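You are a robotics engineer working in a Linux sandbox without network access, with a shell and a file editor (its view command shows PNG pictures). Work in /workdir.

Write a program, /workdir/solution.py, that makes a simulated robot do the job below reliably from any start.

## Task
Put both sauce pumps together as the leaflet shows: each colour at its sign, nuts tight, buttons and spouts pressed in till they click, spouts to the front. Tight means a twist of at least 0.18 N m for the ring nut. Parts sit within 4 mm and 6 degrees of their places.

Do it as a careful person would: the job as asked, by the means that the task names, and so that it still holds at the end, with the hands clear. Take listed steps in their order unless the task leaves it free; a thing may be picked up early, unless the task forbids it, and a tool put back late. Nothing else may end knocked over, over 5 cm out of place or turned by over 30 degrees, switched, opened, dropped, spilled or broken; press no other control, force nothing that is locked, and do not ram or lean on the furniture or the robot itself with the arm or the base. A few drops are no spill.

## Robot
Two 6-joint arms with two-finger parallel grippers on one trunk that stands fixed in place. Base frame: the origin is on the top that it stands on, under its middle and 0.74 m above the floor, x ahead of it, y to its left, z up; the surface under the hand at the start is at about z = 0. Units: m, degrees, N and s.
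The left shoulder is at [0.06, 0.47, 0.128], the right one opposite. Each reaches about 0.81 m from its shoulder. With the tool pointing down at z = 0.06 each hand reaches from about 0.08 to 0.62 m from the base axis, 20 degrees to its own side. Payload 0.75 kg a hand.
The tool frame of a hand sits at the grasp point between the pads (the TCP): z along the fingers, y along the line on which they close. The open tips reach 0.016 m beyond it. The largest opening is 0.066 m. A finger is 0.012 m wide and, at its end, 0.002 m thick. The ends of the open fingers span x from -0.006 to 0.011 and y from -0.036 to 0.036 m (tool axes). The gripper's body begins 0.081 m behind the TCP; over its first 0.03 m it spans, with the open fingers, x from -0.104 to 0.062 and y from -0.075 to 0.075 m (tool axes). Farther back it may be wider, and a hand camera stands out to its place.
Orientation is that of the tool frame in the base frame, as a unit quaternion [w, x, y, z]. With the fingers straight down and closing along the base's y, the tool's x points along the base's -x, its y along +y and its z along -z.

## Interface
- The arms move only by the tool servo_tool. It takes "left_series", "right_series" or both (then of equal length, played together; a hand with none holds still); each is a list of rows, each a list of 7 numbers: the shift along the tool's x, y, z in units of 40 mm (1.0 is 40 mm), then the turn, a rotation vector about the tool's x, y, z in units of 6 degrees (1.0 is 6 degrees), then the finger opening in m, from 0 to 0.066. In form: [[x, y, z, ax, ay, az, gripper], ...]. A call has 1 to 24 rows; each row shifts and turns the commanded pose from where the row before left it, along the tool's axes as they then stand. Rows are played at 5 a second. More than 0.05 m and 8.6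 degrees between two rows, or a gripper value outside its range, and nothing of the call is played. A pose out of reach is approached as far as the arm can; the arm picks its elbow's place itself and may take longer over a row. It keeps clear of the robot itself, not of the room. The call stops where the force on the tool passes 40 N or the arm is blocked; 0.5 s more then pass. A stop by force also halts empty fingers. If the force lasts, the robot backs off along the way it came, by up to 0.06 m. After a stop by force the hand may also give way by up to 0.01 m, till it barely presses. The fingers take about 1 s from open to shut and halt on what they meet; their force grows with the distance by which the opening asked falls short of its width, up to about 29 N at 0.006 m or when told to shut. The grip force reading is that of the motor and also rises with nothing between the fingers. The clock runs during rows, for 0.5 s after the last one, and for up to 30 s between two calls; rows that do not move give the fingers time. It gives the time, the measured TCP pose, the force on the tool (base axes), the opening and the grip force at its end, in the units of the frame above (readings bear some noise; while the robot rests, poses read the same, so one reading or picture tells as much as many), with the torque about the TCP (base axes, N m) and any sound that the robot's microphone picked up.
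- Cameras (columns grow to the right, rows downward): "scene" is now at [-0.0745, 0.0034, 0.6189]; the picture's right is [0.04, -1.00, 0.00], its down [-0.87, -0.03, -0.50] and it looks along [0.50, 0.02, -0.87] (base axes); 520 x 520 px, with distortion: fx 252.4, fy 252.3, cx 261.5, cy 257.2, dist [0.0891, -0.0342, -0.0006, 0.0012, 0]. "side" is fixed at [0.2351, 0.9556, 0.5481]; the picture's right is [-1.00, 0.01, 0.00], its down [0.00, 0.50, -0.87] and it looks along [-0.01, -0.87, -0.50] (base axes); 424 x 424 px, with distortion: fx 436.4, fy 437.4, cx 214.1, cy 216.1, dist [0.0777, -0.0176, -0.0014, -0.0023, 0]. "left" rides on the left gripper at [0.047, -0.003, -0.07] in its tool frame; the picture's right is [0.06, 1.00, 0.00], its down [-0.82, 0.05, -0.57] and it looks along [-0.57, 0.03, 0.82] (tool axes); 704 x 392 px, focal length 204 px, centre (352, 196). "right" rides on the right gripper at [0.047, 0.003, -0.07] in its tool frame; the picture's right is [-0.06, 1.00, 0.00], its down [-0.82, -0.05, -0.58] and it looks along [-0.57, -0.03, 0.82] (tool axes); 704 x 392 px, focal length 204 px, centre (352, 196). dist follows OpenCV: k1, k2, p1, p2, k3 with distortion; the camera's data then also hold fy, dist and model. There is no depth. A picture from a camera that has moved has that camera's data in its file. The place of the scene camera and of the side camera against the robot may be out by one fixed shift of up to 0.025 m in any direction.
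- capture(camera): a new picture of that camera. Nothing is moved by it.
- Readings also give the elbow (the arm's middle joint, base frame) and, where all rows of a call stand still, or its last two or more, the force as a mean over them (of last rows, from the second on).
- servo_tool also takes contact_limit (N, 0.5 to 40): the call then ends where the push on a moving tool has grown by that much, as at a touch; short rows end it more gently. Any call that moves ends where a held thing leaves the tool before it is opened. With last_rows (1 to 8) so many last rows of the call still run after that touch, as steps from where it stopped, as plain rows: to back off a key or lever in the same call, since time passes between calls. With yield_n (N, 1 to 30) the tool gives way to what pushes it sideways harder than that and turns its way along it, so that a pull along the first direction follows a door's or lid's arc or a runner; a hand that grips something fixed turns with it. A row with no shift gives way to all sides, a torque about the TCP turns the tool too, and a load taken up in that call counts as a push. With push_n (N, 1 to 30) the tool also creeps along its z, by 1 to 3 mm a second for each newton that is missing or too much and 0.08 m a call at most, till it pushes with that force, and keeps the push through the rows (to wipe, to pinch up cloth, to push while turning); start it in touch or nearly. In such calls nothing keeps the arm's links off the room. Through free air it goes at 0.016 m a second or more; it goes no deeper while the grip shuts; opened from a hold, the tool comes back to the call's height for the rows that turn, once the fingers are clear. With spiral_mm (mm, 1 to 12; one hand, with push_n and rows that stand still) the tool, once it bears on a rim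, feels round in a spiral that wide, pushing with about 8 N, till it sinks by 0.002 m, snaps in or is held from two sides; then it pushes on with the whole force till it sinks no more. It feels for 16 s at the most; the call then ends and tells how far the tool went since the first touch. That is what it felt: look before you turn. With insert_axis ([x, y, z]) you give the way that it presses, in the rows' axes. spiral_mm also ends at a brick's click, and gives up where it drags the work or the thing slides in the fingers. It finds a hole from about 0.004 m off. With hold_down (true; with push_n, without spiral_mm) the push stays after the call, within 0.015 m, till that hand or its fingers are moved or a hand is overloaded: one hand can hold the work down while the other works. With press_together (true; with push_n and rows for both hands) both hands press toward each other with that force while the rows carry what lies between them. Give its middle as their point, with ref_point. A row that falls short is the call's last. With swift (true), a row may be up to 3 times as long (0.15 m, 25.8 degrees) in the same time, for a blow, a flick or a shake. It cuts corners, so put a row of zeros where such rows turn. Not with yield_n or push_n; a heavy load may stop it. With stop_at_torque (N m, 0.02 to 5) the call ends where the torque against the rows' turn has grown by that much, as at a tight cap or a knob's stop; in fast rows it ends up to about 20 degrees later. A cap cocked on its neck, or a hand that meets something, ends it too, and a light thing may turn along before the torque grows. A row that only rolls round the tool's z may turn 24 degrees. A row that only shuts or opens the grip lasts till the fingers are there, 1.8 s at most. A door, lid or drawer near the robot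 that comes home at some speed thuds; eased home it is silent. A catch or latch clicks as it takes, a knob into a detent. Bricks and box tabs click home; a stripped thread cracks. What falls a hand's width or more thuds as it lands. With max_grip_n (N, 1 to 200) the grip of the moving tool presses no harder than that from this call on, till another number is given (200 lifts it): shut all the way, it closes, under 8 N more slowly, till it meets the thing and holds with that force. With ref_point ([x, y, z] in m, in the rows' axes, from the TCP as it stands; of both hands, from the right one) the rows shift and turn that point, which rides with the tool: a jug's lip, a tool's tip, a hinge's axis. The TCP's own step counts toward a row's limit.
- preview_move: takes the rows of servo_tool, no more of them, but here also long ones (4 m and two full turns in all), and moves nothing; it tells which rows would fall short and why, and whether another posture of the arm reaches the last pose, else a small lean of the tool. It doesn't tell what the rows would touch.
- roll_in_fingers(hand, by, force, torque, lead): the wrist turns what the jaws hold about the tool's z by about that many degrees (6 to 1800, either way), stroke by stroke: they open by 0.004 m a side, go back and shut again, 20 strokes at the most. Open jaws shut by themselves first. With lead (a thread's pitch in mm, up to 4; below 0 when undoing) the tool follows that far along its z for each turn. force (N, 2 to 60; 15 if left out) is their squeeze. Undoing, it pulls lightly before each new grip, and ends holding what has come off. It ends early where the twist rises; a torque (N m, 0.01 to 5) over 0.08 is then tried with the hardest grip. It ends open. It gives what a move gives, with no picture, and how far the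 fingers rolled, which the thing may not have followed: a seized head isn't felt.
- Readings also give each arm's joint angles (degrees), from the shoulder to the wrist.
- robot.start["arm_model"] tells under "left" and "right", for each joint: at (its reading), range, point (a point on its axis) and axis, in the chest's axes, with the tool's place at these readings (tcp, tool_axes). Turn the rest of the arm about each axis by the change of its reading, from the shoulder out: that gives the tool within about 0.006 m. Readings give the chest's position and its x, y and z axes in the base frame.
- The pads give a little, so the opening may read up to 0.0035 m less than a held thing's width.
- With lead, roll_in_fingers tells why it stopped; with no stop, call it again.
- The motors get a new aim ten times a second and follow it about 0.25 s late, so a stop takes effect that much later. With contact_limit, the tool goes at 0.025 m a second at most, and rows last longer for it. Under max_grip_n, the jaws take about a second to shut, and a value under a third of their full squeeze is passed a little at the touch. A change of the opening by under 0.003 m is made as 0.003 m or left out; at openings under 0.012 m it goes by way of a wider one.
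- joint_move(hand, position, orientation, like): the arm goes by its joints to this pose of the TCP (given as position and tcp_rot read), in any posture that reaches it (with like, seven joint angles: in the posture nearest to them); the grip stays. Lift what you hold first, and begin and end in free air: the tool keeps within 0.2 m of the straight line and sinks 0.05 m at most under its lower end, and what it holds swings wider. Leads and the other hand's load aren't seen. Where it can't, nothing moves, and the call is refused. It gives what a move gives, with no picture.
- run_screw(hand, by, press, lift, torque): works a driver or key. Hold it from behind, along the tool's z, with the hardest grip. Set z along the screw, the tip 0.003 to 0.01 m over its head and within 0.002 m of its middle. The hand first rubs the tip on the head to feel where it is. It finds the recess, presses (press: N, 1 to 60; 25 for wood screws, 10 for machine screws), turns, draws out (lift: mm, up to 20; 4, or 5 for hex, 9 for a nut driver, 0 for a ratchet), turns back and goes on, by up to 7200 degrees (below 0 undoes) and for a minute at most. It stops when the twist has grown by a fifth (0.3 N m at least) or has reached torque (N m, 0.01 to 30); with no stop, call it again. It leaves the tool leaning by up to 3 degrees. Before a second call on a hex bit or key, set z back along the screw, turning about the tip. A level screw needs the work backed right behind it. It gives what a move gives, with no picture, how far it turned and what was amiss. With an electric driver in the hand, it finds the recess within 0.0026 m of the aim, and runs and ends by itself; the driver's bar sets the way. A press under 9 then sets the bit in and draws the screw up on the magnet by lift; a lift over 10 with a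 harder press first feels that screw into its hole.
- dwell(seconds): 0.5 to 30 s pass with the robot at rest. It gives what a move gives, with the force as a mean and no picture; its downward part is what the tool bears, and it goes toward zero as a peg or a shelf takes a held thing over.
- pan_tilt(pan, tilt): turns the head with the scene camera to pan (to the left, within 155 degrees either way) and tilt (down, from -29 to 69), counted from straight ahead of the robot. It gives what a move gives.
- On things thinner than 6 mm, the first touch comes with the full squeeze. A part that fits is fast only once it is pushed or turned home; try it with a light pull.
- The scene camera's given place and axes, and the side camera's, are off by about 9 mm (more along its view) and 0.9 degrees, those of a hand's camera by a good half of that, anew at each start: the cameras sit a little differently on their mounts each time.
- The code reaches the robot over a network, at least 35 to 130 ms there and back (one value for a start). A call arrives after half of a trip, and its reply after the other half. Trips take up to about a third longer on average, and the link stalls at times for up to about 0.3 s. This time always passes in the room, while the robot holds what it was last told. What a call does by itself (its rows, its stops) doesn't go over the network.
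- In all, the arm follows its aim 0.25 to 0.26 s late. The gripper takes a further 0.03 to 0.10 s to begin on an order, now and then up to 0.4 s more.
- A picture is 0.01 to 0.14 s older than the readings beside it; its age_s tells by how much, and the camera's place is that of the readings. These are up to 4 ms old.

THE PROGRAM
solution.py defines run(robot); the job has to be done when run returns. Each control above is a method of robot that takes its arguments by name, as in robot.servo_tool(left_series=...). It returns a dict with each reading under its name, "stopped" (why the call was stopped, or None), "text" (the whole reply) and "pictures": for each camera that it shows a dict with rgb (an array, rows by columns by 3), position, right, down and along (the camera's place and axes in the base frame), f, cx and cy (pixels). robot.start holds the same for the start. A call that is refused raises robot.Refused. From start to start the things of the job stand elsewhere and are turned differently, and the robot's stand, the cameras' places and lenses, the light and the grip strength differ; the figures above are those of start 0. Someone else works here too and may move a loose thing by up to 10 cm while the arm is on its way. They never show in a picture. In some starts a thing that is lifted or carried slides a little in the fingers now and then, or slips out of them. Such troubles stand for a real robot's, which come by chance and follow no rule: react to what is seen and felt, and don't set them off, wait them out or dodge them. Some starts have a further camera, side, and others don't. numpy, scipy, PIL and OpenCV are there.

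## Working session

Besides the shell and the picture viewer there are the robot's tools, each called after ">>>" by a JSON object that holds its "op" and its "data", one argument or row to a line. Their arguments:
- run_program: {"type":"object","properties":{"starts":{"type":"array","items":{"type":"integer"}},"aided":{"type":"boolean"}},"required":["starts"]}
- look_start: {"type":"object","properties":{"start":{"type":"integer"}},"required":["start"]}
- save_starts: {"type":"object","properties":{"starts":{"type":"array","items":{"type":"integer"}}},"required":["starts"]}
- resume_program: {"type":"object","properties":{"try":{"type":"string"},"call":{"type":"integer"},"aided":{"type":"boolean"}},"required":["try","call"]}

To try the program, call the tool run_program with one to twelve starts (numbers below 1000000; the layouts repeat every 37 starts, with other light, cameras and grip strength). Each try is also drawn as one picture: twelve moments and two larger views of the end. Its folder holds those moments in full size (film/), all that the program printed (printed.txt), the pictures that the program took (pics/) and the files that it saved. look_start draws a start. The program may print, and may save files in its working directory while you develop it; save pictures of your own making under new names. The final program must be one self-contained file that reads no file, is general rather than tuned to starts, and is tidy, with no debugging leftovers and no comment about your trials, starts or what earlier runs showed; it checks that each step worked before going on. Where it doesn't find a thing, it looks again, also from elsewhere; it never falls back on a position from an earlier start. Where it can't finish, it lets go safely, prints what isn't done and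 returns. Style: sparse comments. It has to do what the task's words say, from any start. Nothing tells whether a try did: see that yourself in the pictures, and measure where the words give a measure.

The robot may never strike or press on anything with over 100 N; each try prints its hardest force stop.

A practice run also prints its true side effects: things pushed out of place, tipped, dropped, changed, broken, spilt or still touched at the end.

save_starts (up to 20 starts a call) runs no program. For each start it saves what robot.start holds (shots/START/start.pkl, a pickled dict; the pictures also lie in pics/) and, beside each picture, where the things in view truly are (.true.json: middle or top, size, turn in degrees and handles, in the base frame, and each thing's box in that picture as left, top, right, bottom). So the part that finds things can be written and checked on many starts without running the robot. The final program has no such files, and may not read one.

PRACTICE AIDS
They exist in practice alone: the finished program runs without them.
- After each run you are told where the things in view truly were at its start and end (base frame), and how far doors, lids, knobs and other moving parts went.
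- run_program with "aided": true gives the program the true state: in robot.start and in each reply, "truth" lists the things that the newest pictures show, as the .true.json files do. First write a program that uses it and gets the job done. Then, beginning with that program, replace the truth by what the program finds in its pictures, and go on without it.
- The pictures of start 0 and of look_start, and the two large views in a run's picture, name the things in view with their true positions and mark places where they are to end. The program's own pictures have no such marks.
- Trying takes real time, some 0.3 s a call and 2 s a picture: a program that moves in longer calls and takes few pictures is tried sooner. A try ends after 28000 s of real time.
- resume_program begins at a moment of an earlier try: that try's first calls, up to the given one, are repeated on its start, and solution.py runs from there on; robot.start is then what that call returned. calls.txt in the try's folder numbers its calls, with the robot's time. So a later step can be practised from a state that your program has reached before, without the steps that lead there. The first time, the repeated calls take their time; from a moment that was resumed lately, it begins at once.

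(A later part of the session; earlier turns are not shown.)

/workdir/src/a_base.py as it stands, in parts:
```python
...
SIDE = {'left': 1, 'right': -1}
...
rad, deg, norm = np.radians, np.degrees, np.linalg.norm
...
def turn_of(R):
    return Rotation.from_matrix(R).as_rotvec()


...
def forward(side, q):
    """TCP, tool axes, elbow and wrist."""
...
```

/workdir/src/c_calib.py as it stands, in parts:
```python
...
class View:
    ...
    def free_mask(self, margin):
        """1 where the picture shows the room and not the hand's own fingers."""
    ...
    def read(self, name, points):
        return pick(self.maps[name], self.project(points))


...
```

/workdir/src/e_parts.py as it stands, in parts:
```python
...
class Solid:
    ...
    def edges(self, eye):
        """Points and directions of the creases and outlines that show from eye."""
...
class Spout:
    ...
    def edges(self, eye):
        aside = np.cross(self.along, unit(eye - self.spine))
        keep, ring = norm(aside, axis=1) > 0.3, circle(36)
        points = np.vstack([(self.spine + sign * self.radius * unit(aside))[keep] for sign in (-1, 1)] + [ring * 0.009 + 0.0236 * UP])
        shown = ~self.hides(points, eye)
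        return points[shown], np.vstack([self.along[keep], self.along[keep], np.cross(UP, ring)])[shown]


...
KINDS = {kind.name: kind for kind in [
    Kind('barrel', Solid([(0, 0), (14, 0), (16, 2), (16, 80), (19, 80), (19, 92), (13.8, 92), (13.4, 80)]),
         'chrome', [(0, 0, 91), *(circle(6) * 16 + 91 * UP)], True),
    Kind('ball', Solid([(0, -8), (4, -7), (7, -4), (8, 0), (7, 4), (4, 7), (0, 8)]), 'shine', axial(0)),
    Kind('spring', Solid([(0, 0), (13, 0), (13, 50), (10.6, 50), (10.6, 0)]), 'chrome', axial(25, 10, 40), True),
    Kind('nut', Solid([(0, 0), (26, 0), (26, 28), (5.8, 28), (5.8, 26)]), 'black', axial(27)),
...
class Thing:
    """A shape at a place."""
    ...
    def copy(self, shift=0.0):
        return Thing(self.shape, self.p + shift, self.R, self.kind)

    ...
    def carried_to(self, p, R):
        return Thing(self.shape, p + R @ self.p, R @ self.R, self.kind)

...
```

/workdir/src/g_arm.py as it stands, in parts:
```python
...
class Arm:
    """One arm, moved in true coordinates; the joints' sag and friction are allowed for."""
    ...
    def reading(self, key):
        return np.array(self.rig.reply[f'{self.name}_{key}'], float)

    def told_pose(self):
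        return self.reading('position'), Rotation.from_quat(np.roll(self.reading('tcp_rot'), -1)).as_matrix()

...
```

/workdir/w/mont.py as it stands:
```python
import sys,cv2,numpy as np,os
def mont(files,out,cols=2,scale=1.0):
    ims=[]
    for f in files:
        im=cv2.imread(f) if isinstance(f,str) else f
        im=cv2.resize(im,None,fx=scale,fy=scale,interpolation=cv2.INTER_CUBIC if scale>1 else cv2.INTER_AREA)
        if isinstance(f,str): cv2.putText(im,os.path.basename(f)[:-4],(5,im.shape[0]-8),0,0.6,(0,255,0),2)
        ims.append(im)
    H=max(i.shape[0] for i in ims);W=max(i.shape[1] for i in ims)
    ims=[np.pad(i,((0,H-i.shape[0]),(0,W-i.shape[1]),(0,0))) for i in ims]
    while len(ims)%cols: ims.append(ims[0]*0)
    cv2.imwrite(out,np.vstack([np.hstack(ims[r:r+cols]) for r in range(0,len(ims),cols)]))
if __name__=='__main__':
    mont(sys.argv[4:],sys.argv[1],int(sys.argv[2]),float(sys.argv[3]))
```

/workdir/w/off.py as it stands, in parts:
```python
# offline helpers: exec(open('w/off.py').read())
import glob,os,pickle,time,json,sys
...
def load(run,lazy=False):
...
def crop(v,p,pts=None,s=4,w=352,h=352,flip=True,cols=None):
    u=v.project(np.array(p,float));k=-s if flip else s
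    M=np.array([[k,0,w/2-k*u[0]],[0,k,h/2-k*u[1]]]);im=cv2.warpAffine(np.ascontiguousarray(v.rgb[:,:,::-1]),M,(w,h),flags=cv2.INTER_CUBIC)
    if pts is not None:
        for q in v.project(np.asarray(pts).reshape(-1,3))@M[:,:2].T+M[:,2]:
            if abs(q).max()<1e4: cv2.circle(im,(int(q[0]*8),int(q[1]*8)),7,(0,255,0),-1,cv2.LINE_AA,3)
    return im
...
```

```bash
cd /workdir && export OMP_NUM_THREADS=1 && cat > w/t5.py <<'X'
exec(open('w/off.py').read())
run=sys.argv[1];D,V=load(run,lazy=True);b=D.get('base',0);ims=[];calls=list(map(int,sys.argv[2].split(',')));g=None
for v in V:
    if v.call+b not in calls: continue
    v.rgb=cv2.imread(v.file)[:,:,::-1].copy();v.free=v.free_mask(2)
    if g is None: h=v.held or [w.held for w in V if w.call>v.call and w.held][0];K=KINDS[h[0]];g=Thing(K.shape,h[1],h[2],K)
    t=g.carried_to(*v.hand);c=v.hand[0]+v.hand[1]@[0,0,.012]
    ims.append(crop(v,c,t.edges(v,[])[0],s=int(sys.argv[3]) if len(sys.argv)>3 else 3,w=400,h=400));cv2.putText(ims[-1],str(v.call+b),(3,14),0,.5,(255,255,0),2)
    print(v.call+b,(v.C-v.hand[0])@v.hand[1]*1000,deg(turn_of(v.hand[1].T@v.R)))
mont(ims,'w/a.png',4,1)
X
python3 w/t5.py 024_start0 173,175,177,179,181,184,235,237
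```

```text
173 [ 40.42   4.99 -59.03] [-27.07 -28.69  90.17]
175 [ 40.99   4.89 -59.02] [-27.06 -28.68  90.2 ]
177 [ 41.32   4.56 -58.81] [-27.07 -28.76  90.21]
179 [ 41.43   4.51 -58.44] [-27.13 -28.74  90.2 ]
181 [ 41.62   4.58 -58.6 ] [-27.11 -28.74  90.19]
184 [ 41.33   4.67 -58.49] [-27.11 -28.76  90.21]
235 [ 39.98   4.59 -58.93] [-27.   -28.63  90.15]
237 [ 39.69   4.84 -59.23] [-27.06 -28.67  90.13]
```

View /workdir/w/a.png

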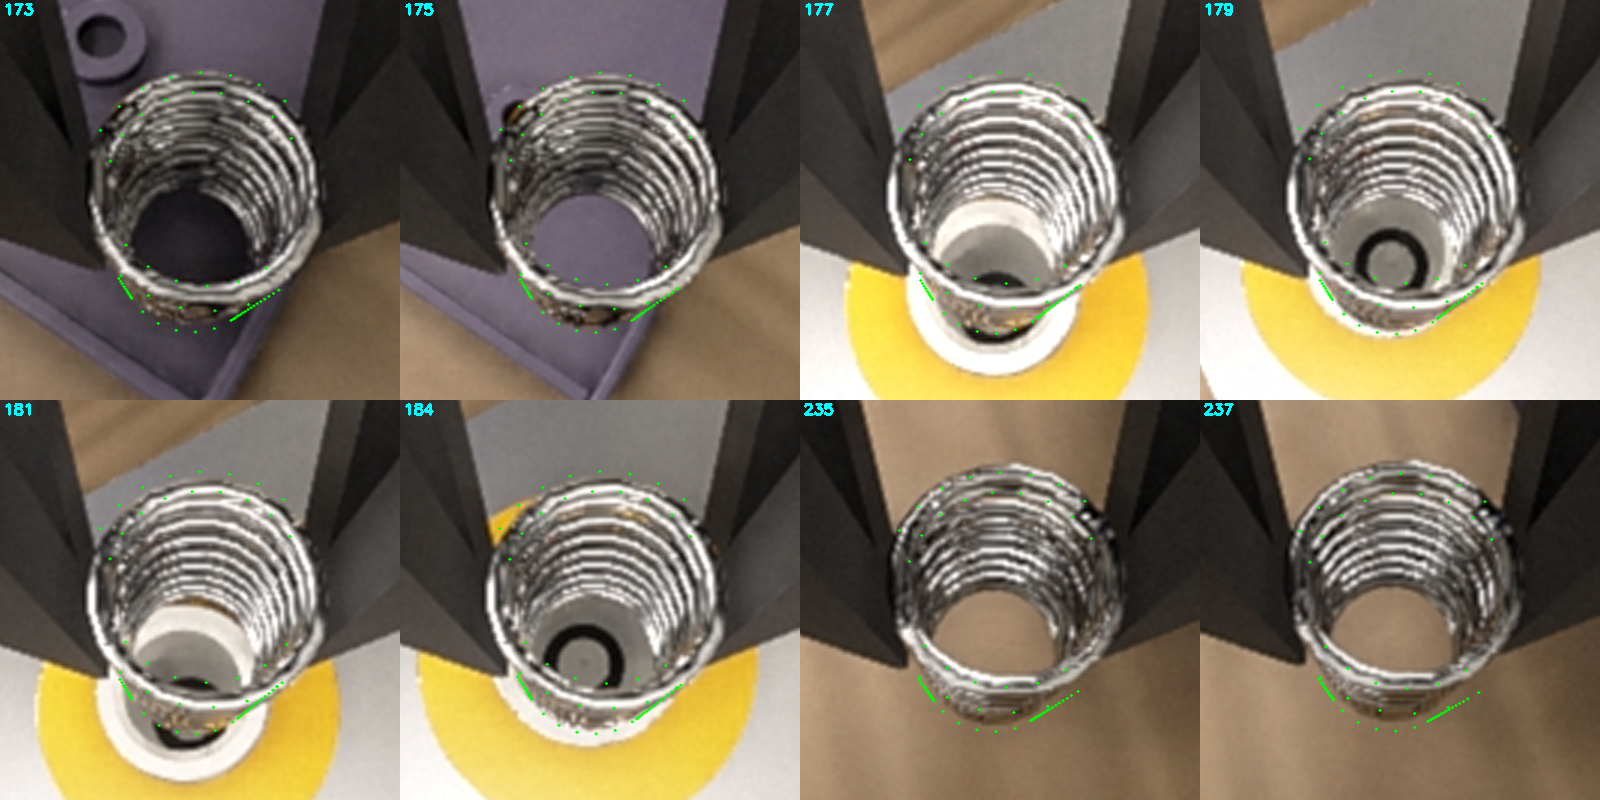

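```bash
cd /workdir && export OMP_NUM_THREADS=1 && cat > w/t9.py <<'X'
exec(open('w/off.py').read())
D,V=load(sys.argv[1],lazy=True)
class RG: pass
for name in SIDE:
    rg=RG();a=Arm(rg,name);A=[];B=[];C=[];Q=[];E=[]
    for v in V:
        if v.side!=a.side: continue
        rg.reply=[c[2] for c in D['calls'][:v.call] if 'clock' in c[2]][-1]
        p,R=a.told_pose();p0,R0=forward(a.side,v.q)[:2];q=rad(a.reading('joint angles')[[0,1,3,4,5,6]]);p1,R1=forward(a.side,q)[:2]
        A.append(np.r_[(v.told[0]-p)@R*1000,deg(turn_of(R.T@v.told[1]))]);B.append(np.r_[(p0-p)@R*1000,deg(turn_of(R.T@R0))]);C.append(np.r_[(v.told[0]-p1)@R1*1000,deg(turn_of(R1.T@v.told[1]))]);E.append(np.r_[(v.C-v.hand[0])@v.hand[1]*1000])
        if 170<v.call+D.get('base',0)<190: print(v.call+D.get('base',0),D['calls'][v.call-1][0],'clock' in D['calls'][v.call-1][2],A[-1][:3],B[-1][:3],C[-1][:3])
    for n,X in(('cam in told tcp',A),('fk(sharp)-told',B),('cam in fk(raw)',C),('mine',E)): print(name,n,np.mean(X,0),np.std(X,0))
print([k for k in D['calls'][V[5].call-1][2]])
X
python3 w/t9.py 024_start0
```

```text
left cam in told tcp [ 46.98  -3.16 -69.58 -28.09 -26.46  83.6 ] [0.48 0.46 0.22 0.06 0.06 0.05]
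left fk(sharp)-told [0.01 0.01 0.01 0.   0.02 0.02] [0.04 0.03 0.04 0.03 0.03 0.03]
left cam in fk(raw) [ 46.9   -3.2  -69.67 -28.13 -26.48  83.53] [0.49 0.48 0.28 0.06 0.05 0.05]
left mine [ 50.36  -5.29 -67.6 ] [0.49 0.46 0.21]
173 capture False [ 47.06   3.68 -70.3 ] [ 0.03  0.02 -0.03] [ 46.84   3.57 -70.33]
175 capture False [ 47.6    3.57 -70.26] [-0.01  0.01 -0.  ] [ 47.62   3.52 -70.27]
177 capture False [ 47.87   3.11 -70.05] [-0.02 -0.03  0.04] [ 47.76   3.19 -70.11]
179 capture False [ 48.09   3.09 -69.62] [ 0.04 -0.02  0.07] [ 47.56   3.13 -70.26]
181 capture False [ 48.26   3.18 -69.83] [ 0.   -0.03 -0.01] [ 47.88   3.46 -69.61]
184 capture False [ 47.89   3.28 -69.78] [-0.01 -0.05 -0.03] [ 47.64   3.61 -69.39]
188 capture False [ 48.05   3.42 -70.02] [-0.02  0.1  -0.02] [ 48.47   3.07 -70.37]
right cam in told tcp [ 47.27   3.31 -70.19 -26.86 -28.53  90.17] [0.62 0.39 0.25 0.06 0.05 0.05]
right fk(sharp)-told [ 0.01 -0.01  0.01 -0.01  0.01 -0.02] [0.04 0.03 0.03 0.04 0.03 0.02]
right cam in fk(raw) [ 47.21   3.36 -70.28 -26.89 -28.58  90.21] [0.61 0.43 0.34 0.05 0.06 0.05]
right mine [ 40.64   4.7  -58.95] [0.62 0.39 0.24]
['stopped', 'taken', 'truth']
```

```bash
cd /workdir && wc -l src/* && ls runs | tail -30
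```

```text
  111 src/a_base.py
  175 src/c_calib.py
  471 src/e_parts.py
  139 src/f_room.py
  296 src/g_arm.py
  122 src/h_plan.py
  494 src/i_job.py
 1808 total
009_start34
009_start4
009_start5
009_start8
010_start0
010_start5
011_start5
012_start5
013_start5
014_start5
015_start5
016_start5
017_start5
018_start5
019_start5
020_start5
021_start0
021_start1
021_start5
022_start0
022_start1
022_start3
022_start5
022_start6
022_start9
023_start0
023_start1
023_start3
023_start6
024_start0
```

```bash
cd /workdir && cat src/a_base.py src/c_calib.py
```

```text
"""Puts two sauce pumps together with a two-armed robot."""
import contextlib
import functools
import itertools

import cv2
import numpy as np
from scipy import ndimage, sparse
from scipy.spatial.transform import Rotation

SIDE = {'left': 1, 'right': -1}
UP = np.array([0.0, 0.0, 1.0])
OPEN = 0.066
rad, deg, norm = np.radians, np.degrees, np.linalg.norm


class Trouble(Exception):
    """A step did not work; it may be tried again."""


class NoWay(Trouble):
    """A move was not begun, as there is no safe way for it."""


# ---------------------------------------------------------------- geometry

def unit(v):
    v = np.asarray(v, float)
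    return v / np.maximum(norm(v, axis=-1, keepdims=True), 1e-12)


def dot(a, b):
    return (a * b).sum(-1)


def about(axis, angle):
    """Rotation about a coordinate axis, for one angle or many."""
    c, s = np.cos(angle), np.sin(angle)
    i, j = (axis + 1) % 3, (axis + 2) % 3
    R = np.zeros(np.shape(angle) + (3, 3))
    R[..., axis, axis], R[..., i, i], R[..., j, j], R[..., j, i], R[..., i, j] = 1, c, c, s, -s
    return R


rx, ry, rz = (functools.partial(about, axis) for axis in range(3))


def turn(v):
    return Rotation.from_rotvec(v).as_matrix()


def turn_of(R):
    return Rotation.from_matrix(R).as_rotvec()


def swing(a, b):
    """The shortest rotation that takes direction a to direction b."""
    n = np.cross(a, b)
    return turn(unit(n) * np.arctan2(norm(n), np.dot(a, b)))


def between(a, b):
    return deg(np.arctan2(norm(np.cross(a, b)), np.dot(a, b)))


def wrap(a):
    return (a + np.pi) % (2 * np.pi) - np.pi


def hand_down(yaw, pitch=0.0, lean=0.0):
    """Tool axes: fingers down, pitched toward the heading yaw, leaned sideways (degrees)."""
    return rz(rad(yaw)) @ ry(-rad(pitch)) @ np.diag([-1.0, 1.0, -1.0]) @ rx(rad(lean))


# ---------------------------------------------------------------- kinematics

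UPPER_ARM = np.array([0.0595, 0.0, 0.3])
FOREARM, HAND = 0.3, 0.1998
JOINT_LOW = rad([-110, -33, 26, -150, 12, -168])
JOINT_HIGH = rad([125, 63, 158, 150, 120, 168])


def shoulder(side):
    return np.array([0.06, 0.47 * side, 0.128])


def forward(side, q):
    """TCP, tool axes, elbow and wrist."""
    q = np.moveaxis(q, -1, 0)
    R = rz(-side * q[0]) @ ry(q[1])
    elbow = shoulder(side) + R @ UPPER_ARM
    R = R @ ry(q[2])
    wrist = elbow + FOREARM * R[..., 2]
    R = R @ rz(-side * q[3]) @ ry(q[4]) @ rz(-side * q[5])
    return wrist + HAND * R[..., 2], R, elbow, wrist


def inverse(side, p, R, slack=0.0):
    """Joint angles with the elbow up; NaN where the pose is out of reach."""
    x, y, z = np.moveaxis(p - HAND * R[..., 2] - shoulder(side), -1, 0)
    a, b, d = norm(UPPER_ARM), FOREARM, np.sqrt(x * x + y * y + z * z)
    bend, heading = np.arctan2(UPPER_ARM[0], UPPER_ARM[2]), np.arctan2(y, x)
    q1 = np.arccos(z / d) - np.arccos(np.clip((a * a + d * d - b * b) / (2 * a * d), -1, 1)) - bend
    q2 = np.pi - np.arccos(np.clip((a * a + b * b - d * d) / (2 * a * b), -1, 1)) + bend
    M = np.swapaxes(rz(heading) @ ry(q1 + q2), -1, -2) @ R
    q = np.stack([-side * heading, q1, q2, -side * np.arctan2(M[..., 1, 2], M[..., 0, 2]),
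                  np.arccos(np.clip(M[..., 2, 2], -1, 1)), -side * np.arctan2(M[..., 2, 1], -M[..., 2, 0])], -1)
    within = ((q > JOINT_LOW - slack) & (q < JOINT_HIGH + slack)).all(-1) & (np.hypot(x, y) > 0.12)
    return np.where(within[..., None], q, np.nan)


# ---------------------------------------------------------------- pictures and calibration

# Corners of a finger's two sections: x, distance outward from the pad, z.
FINGER = [np.array([[-2, 0, 16.5], [10, 0, 16.5], [-2, 2, 16.5], [10, 2, 16.5],
                    [-19, 7, -38], [22, 7, -38], [-19, 24, -38], [22, 24, -38]]) / 1000,
          np.array([[-19, 7, -38], [22, 7, -38], [-19, 24, -38], [22, 24, -38], [30, 9, -47], [30, 31, -47],
                    [32, 60, -58], [-25, 60, -58], [-25, 8, -58], [36, 8, -58]]) / 1000]


def packed(image):
    """Fixed-point form of an image, which pick reads back."""
    return np.int16(np.clip(256 * image, -32000, 32000))


def pick(image, uv):
    """The image's values at pixel positions of any shape."""
    flat = uv.reshape(-1, 2).astype(np.float32)
    grid = np.resize(flat, (-(-len(flat) // 512), 512, 2)) if len(flat) else np.zeros((1, 1, 2), np.float32)
    values = cv2.remap(image, grid, None, cv2.INTER_LINEAR).reshape(-1, *image.shape[2:])[:len(flat)]
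    return values.reshape(uv.shape[:-1] + image.shape[2:]) / np.float32(256 if image.dtype == np.int16 else 1)


def blur(image, sigma):
    return cv2.GaussianBlur(image, (0, 0), sigma)


class View:
    """A hand camera's picture with the place from which it was taken."""

    def __init__(self, picture, side, q, opening):
        self.rgb = np.ascontiguousarray(picture['rgb'], np.uint8)
        self.side, self.q, self.opening = side, q, opening
        self.f = float(picture['f'])
        self.centre = np.array([picture['cx'] - 0.5, picture['cy'] - 0.5])
        u, _, w = np.linalg.svd(np.array([picture['right'], picture['down'], picture['along']], float).T)
        self.told = np.array(picture['position'], float), u @ w
        self.place(np.zeros(15))

    def placed(self, errors):
        """True camera and tool poses, given the errors of the joints' zeros, the camera's mount and the arm's foot."""
        p0, R0 = forward(self.side, self.q)[:2]
        p1, R1 = forward(self.side, self.q + errors[:6])[:2]
        p1, D = p1 + errors[12:], R1 @ R0.T
        return p1 + D @ (self.told[0] - p0) + R1 @ errors[6:9], D @ self.told[1] @ turn(errors[9:12]), (p1, R1)

    def place(self, errors):
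        self.C, self.R, self.hand = self.placed(errors)
        self.free = self.free_mask(2)

    def project(self, points):
        P = (points - self.C) @ self.R
        return self.f * P[..., :2] / np.maximum(P[..., 2:], 0.004) + self.centre

    def shows(self, points, blockers):
        shown = (pick(self.free, self.project(points)) > 0) & ((points - self.C) @ self.R[:, 2] > 0.02)
        for thing in blockers:
            shown[shown] = ~thing.hides(points[shown], self.C)
        return shown

    def free_mask(self, margin):
        """1 where the picture shows the room and not the hand's own fingers."""
        mask = np.ones(self.rgb.shape[:2], np.uint8)
        for sign, corners in itertools.product((-1, 1), FINGER):
            corners = (corners + [0, self.opening / 2, 0]) * [1, sign, 1]
            uv = self.project(self.hand[0] + corners @ self.hand[1].T)
            cv2.fillConvexPoly(mask, cv2.convexHull(np.round(uv).astype(np.int32)), 0)
        mask[[0, -1]] = mask[:, [0, -1]] = 0
        return cv2.erode(mask, np.ones((2 * margin + 1,) * 2, np.uint8))

    def maps(self):
        """Edges (their direction as a doubled angle, their strength against the grain), brightness and texture,
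        and how well each pixel suits each finish, from 0 to 255."""
        tone = blur(np.sqrt(self.rgb.astype(np.float32) + 4), 0.6)
        gx, gy = (cv2.Scharr(tone, -1, *d, scale=1 / 32) for d in ((1, 0), (0, 1)))
        xx, yy, xy = (gx * gx).sum(2), (gy * gy).sum(2), (gx * gy).sum(2)
        grain = np.float32(0.015 + 4 * np.median(xx + yy))
        edges, power = np.dstack([xx - yy, 2 * xy]) / grain, (xx + yy)[..., None] / grain
        white, texture = blur(tone.min(2), 0.6), np.log1p(blur(power, 0.8))
        rgb = blur(self.rgb.astype(np.float32), 0.8) + 4
        fingers = rgb[self.free == 0][::7]
        r, g, b = np.moveaxis(rgb / np.median(fingers / fingers[:, 1:2], 0).astype(np.float32), 2, 0)
        light, chrome = (r + g + b) / 3, ramp(blur(texture, 1.2), 0.5, 2.4)
        glint = cv2.dilate(white, np.ones((3, 3))) - cv2.medianBlur(np.uint8(15 * white), 21) / np.float32(15)
        finishes = {'red': ramp(r / np.maximum(g, b), 1.45, 1.9),
                    'yellow': ramp(g / b, 1.6, 2.0) * ramp(g / r, 0.55, 0.68),
                    'wood': ramp(r / b, 1.12, 1.25) * ramp(b / g, 0.5, 0.6) * ramp(g / b, 1.0, 1.08),
                    'black': ramp(cv2.medianBlur(np.uint8(np.minimum(light, 255)), 25) / light, 1.3, 2.5),
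                    'chrome': chrome, 'shine': chrome * ramp(blur(glint, 1.2), 0.5, 3)}
        return {'edges': packed(edges / np.sqrt(power + 1e-6)), 'lines': packed(blur(edges / (power + 1), 0.8)),
                'white': packed(white), 'texture': packed(texture),
                **{finish: np.uint8(255 * share) for finish, share in finishes.items()}}

    def read(self, name, points):
        return pick(self.maps[name], self.project(points))


def ramp(x, low, high):
    return np.clip((x - low) / (high - low), 0, 1)


def match_features(views):
    """Pixel pairs that show the same spot: view numbers a, b and the pixels in each."""
    sift = cv2.SIFT_create(1500, contrastThreshold=0.012)
    found = []
    for v in views:
        keys, d = sift.detectAndCompute(cv2.cvtColor(v.rgb, cv2.COLOR_RGB2GRAY), v.free_mask(14))
        d = np.zeros((0, 128), np.float32) if d is None else d
        found.append((np.array([k.pt for k in keys]).reshape(-1, 2) - 0.25,
                      np.sqrt(d / (d.sum(1, keepdims=True) + 1e-6))))
    pairs = []
    for a, b in itertools.combinations(range(len(views)), 2):
        (ua, da), (ub, db) = found[a], found[b]
        if min(len(ua), len(ub)) < 10:
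            continue
        alike = da @ db.T
        own, best = np.arange(len(ua)), alike.argmax(1)
        first, mutual = alike[own, best], alike.argmax(0)[best] == own
        alike[own, best] = 0
        keep = mutual & (1 - first < 0.75 ** 2 * (1 - alike.max(1)))
        if keep.sum() >= 6:
            pairs.append(np.c_[np.tile([a, b], (keep.sum(), 1)), ua[keep], ub[best[keep]]])
    if not pairs:
        raise Trouble('the pictures have nothing in common')
    pairs = np.vstack(pairs)
    return pairs[:, 0].astype(int), pairs[:, 1].astype(int), pairs[:, 2:4], pairs[:, 4:]


ERROR_SPREAD = np.r_[rad([1, 0.6, 0.6, 3, 3, 3]), 0.006, 0.003, 0.007, rad([0.4] * 3), 0.003, 0.003, 0.002]
READING_NOISE = np.r_[[0.0002] * 3, rad([0.035] * 3)]


def calibrate(views, pairs):
    """Fits both arms' errors so that the rays of matched pixels meet.

    Places the views and returns the errors by side and the points that were seen."""
    ia, ib, ua, ub = pairs
    n, m, f = len(views), len(ERROR_SPREAD), views[0].f
    la, lb = (unit(np.c_[(u - views[0].centre) / f, np.ones(len(u))]) for u in (ua, ub))
    errors, noise = np.zeros((2, m)), np.zeros((n, 6))
    prior = 1 / np.r_[np.tile(ERROR_SPREAD, 2), np.tile(READING_NOISE, n)] ** 2
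    columns = np.c_[ia[:, None] * 6 + np.arange(6), ib[:, None] * 6 + np.arange(6)]
    crowd = np.bincount(ia * n + ib)[ia * n + ib]
    chain = np.c_[np.zeros((6 * n, 2 * m)), np.eye(6 * n)]
    for rounds, scale in enumerate(np.r_[np.geomspace(25, 0.6, 16), [0.5] * 8]):
        for i, v in enumerate(views):
            k = int(v.side < 0)
            C, R, _ = v.placed(errors[k])
            for j in range(m if rounds % 6 == 0 else 0):
                C1, R1, _ = v.placed(errors[k] + 1e-5 * np.eye(m)[j])
                chain[6 * i:6 * i + 6, m * k + j] = np.r_[C1 - C, turn_of(R1 @ R.T)] / 1e-5
            v.C, v.R = C + noise[i, :3], turn(noise[i, 3:]) @ R
        Cs, Rs = np.array([v.C for v in views]), np.array([v.R for v in views])
        a, b = np.einsum('nij,nj->ni', Rs[ia], la), np.einsum('nij,nj->ni', Rs[ib], lb)
        t, ab = Cs[ib] - Cs[ia], np.cross(a, b)
        bt, ta = np.cross(b, t), np.cross(t, a)
        spread = np.sqrt(dot(bt, bt) * la[:, 2] ** 2 + dot(ta, ta) * lb[:, 2] ** 2) / f + 1e-9
        miss, sine2 = dot(t, ab) / spread, dot(ab, ab) + 1e-9
        far_a, far_b = -dot(bt, ab) / sine2, dot(ta, ab) / sine2
        valid = (far_a > 0.06) & (far_b > 0.06) & (norm(t, axis=1) > 0.03)
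        weight = valid / (1 + (miss / scale) ** 2) ** 2 / scale ** 2 / (1 + crowd / 100)
        by_t = ab - t * (dot(t, ab) / np.maximum(dot(t, t), 1e-9))[:, None]
        J = np.c_[-by_t, np.cross(a, bt), by_t, np.cross(b, ta)] / spread[:, None]
        J = sparse.csr_matrix((J.ravel(), columns.ravel(), np.arange(len(J) + 1) * 12), (len(J), 6 * n))
        H = chain.T @ (J.T @ sparse.diags(weight) @ J).toarray() @ chain + np.diag(prior)
        x = np.r_[errors.ravel(), noise.ravel()]
        x = x - np.linalg.solve(H, chain.T @ (J.T @ (weight * miss)) + prior * x)
        errors, noise = x[:2 * m].reshape(2, m), x[2 * m:].reshape(n, 6)
    for v in views:
        v.place(errors[int(v.side < 0)])
    good = valid & (np.abs(miss) < 0.7) & (sine2 > 0.03)
    points = (Cs[ia] + a * far_a[:, None] + Cs[ib] + b * far_b[:, None])[good] / 2
    return {1: errors[0], -1: errors[1]}, points
```

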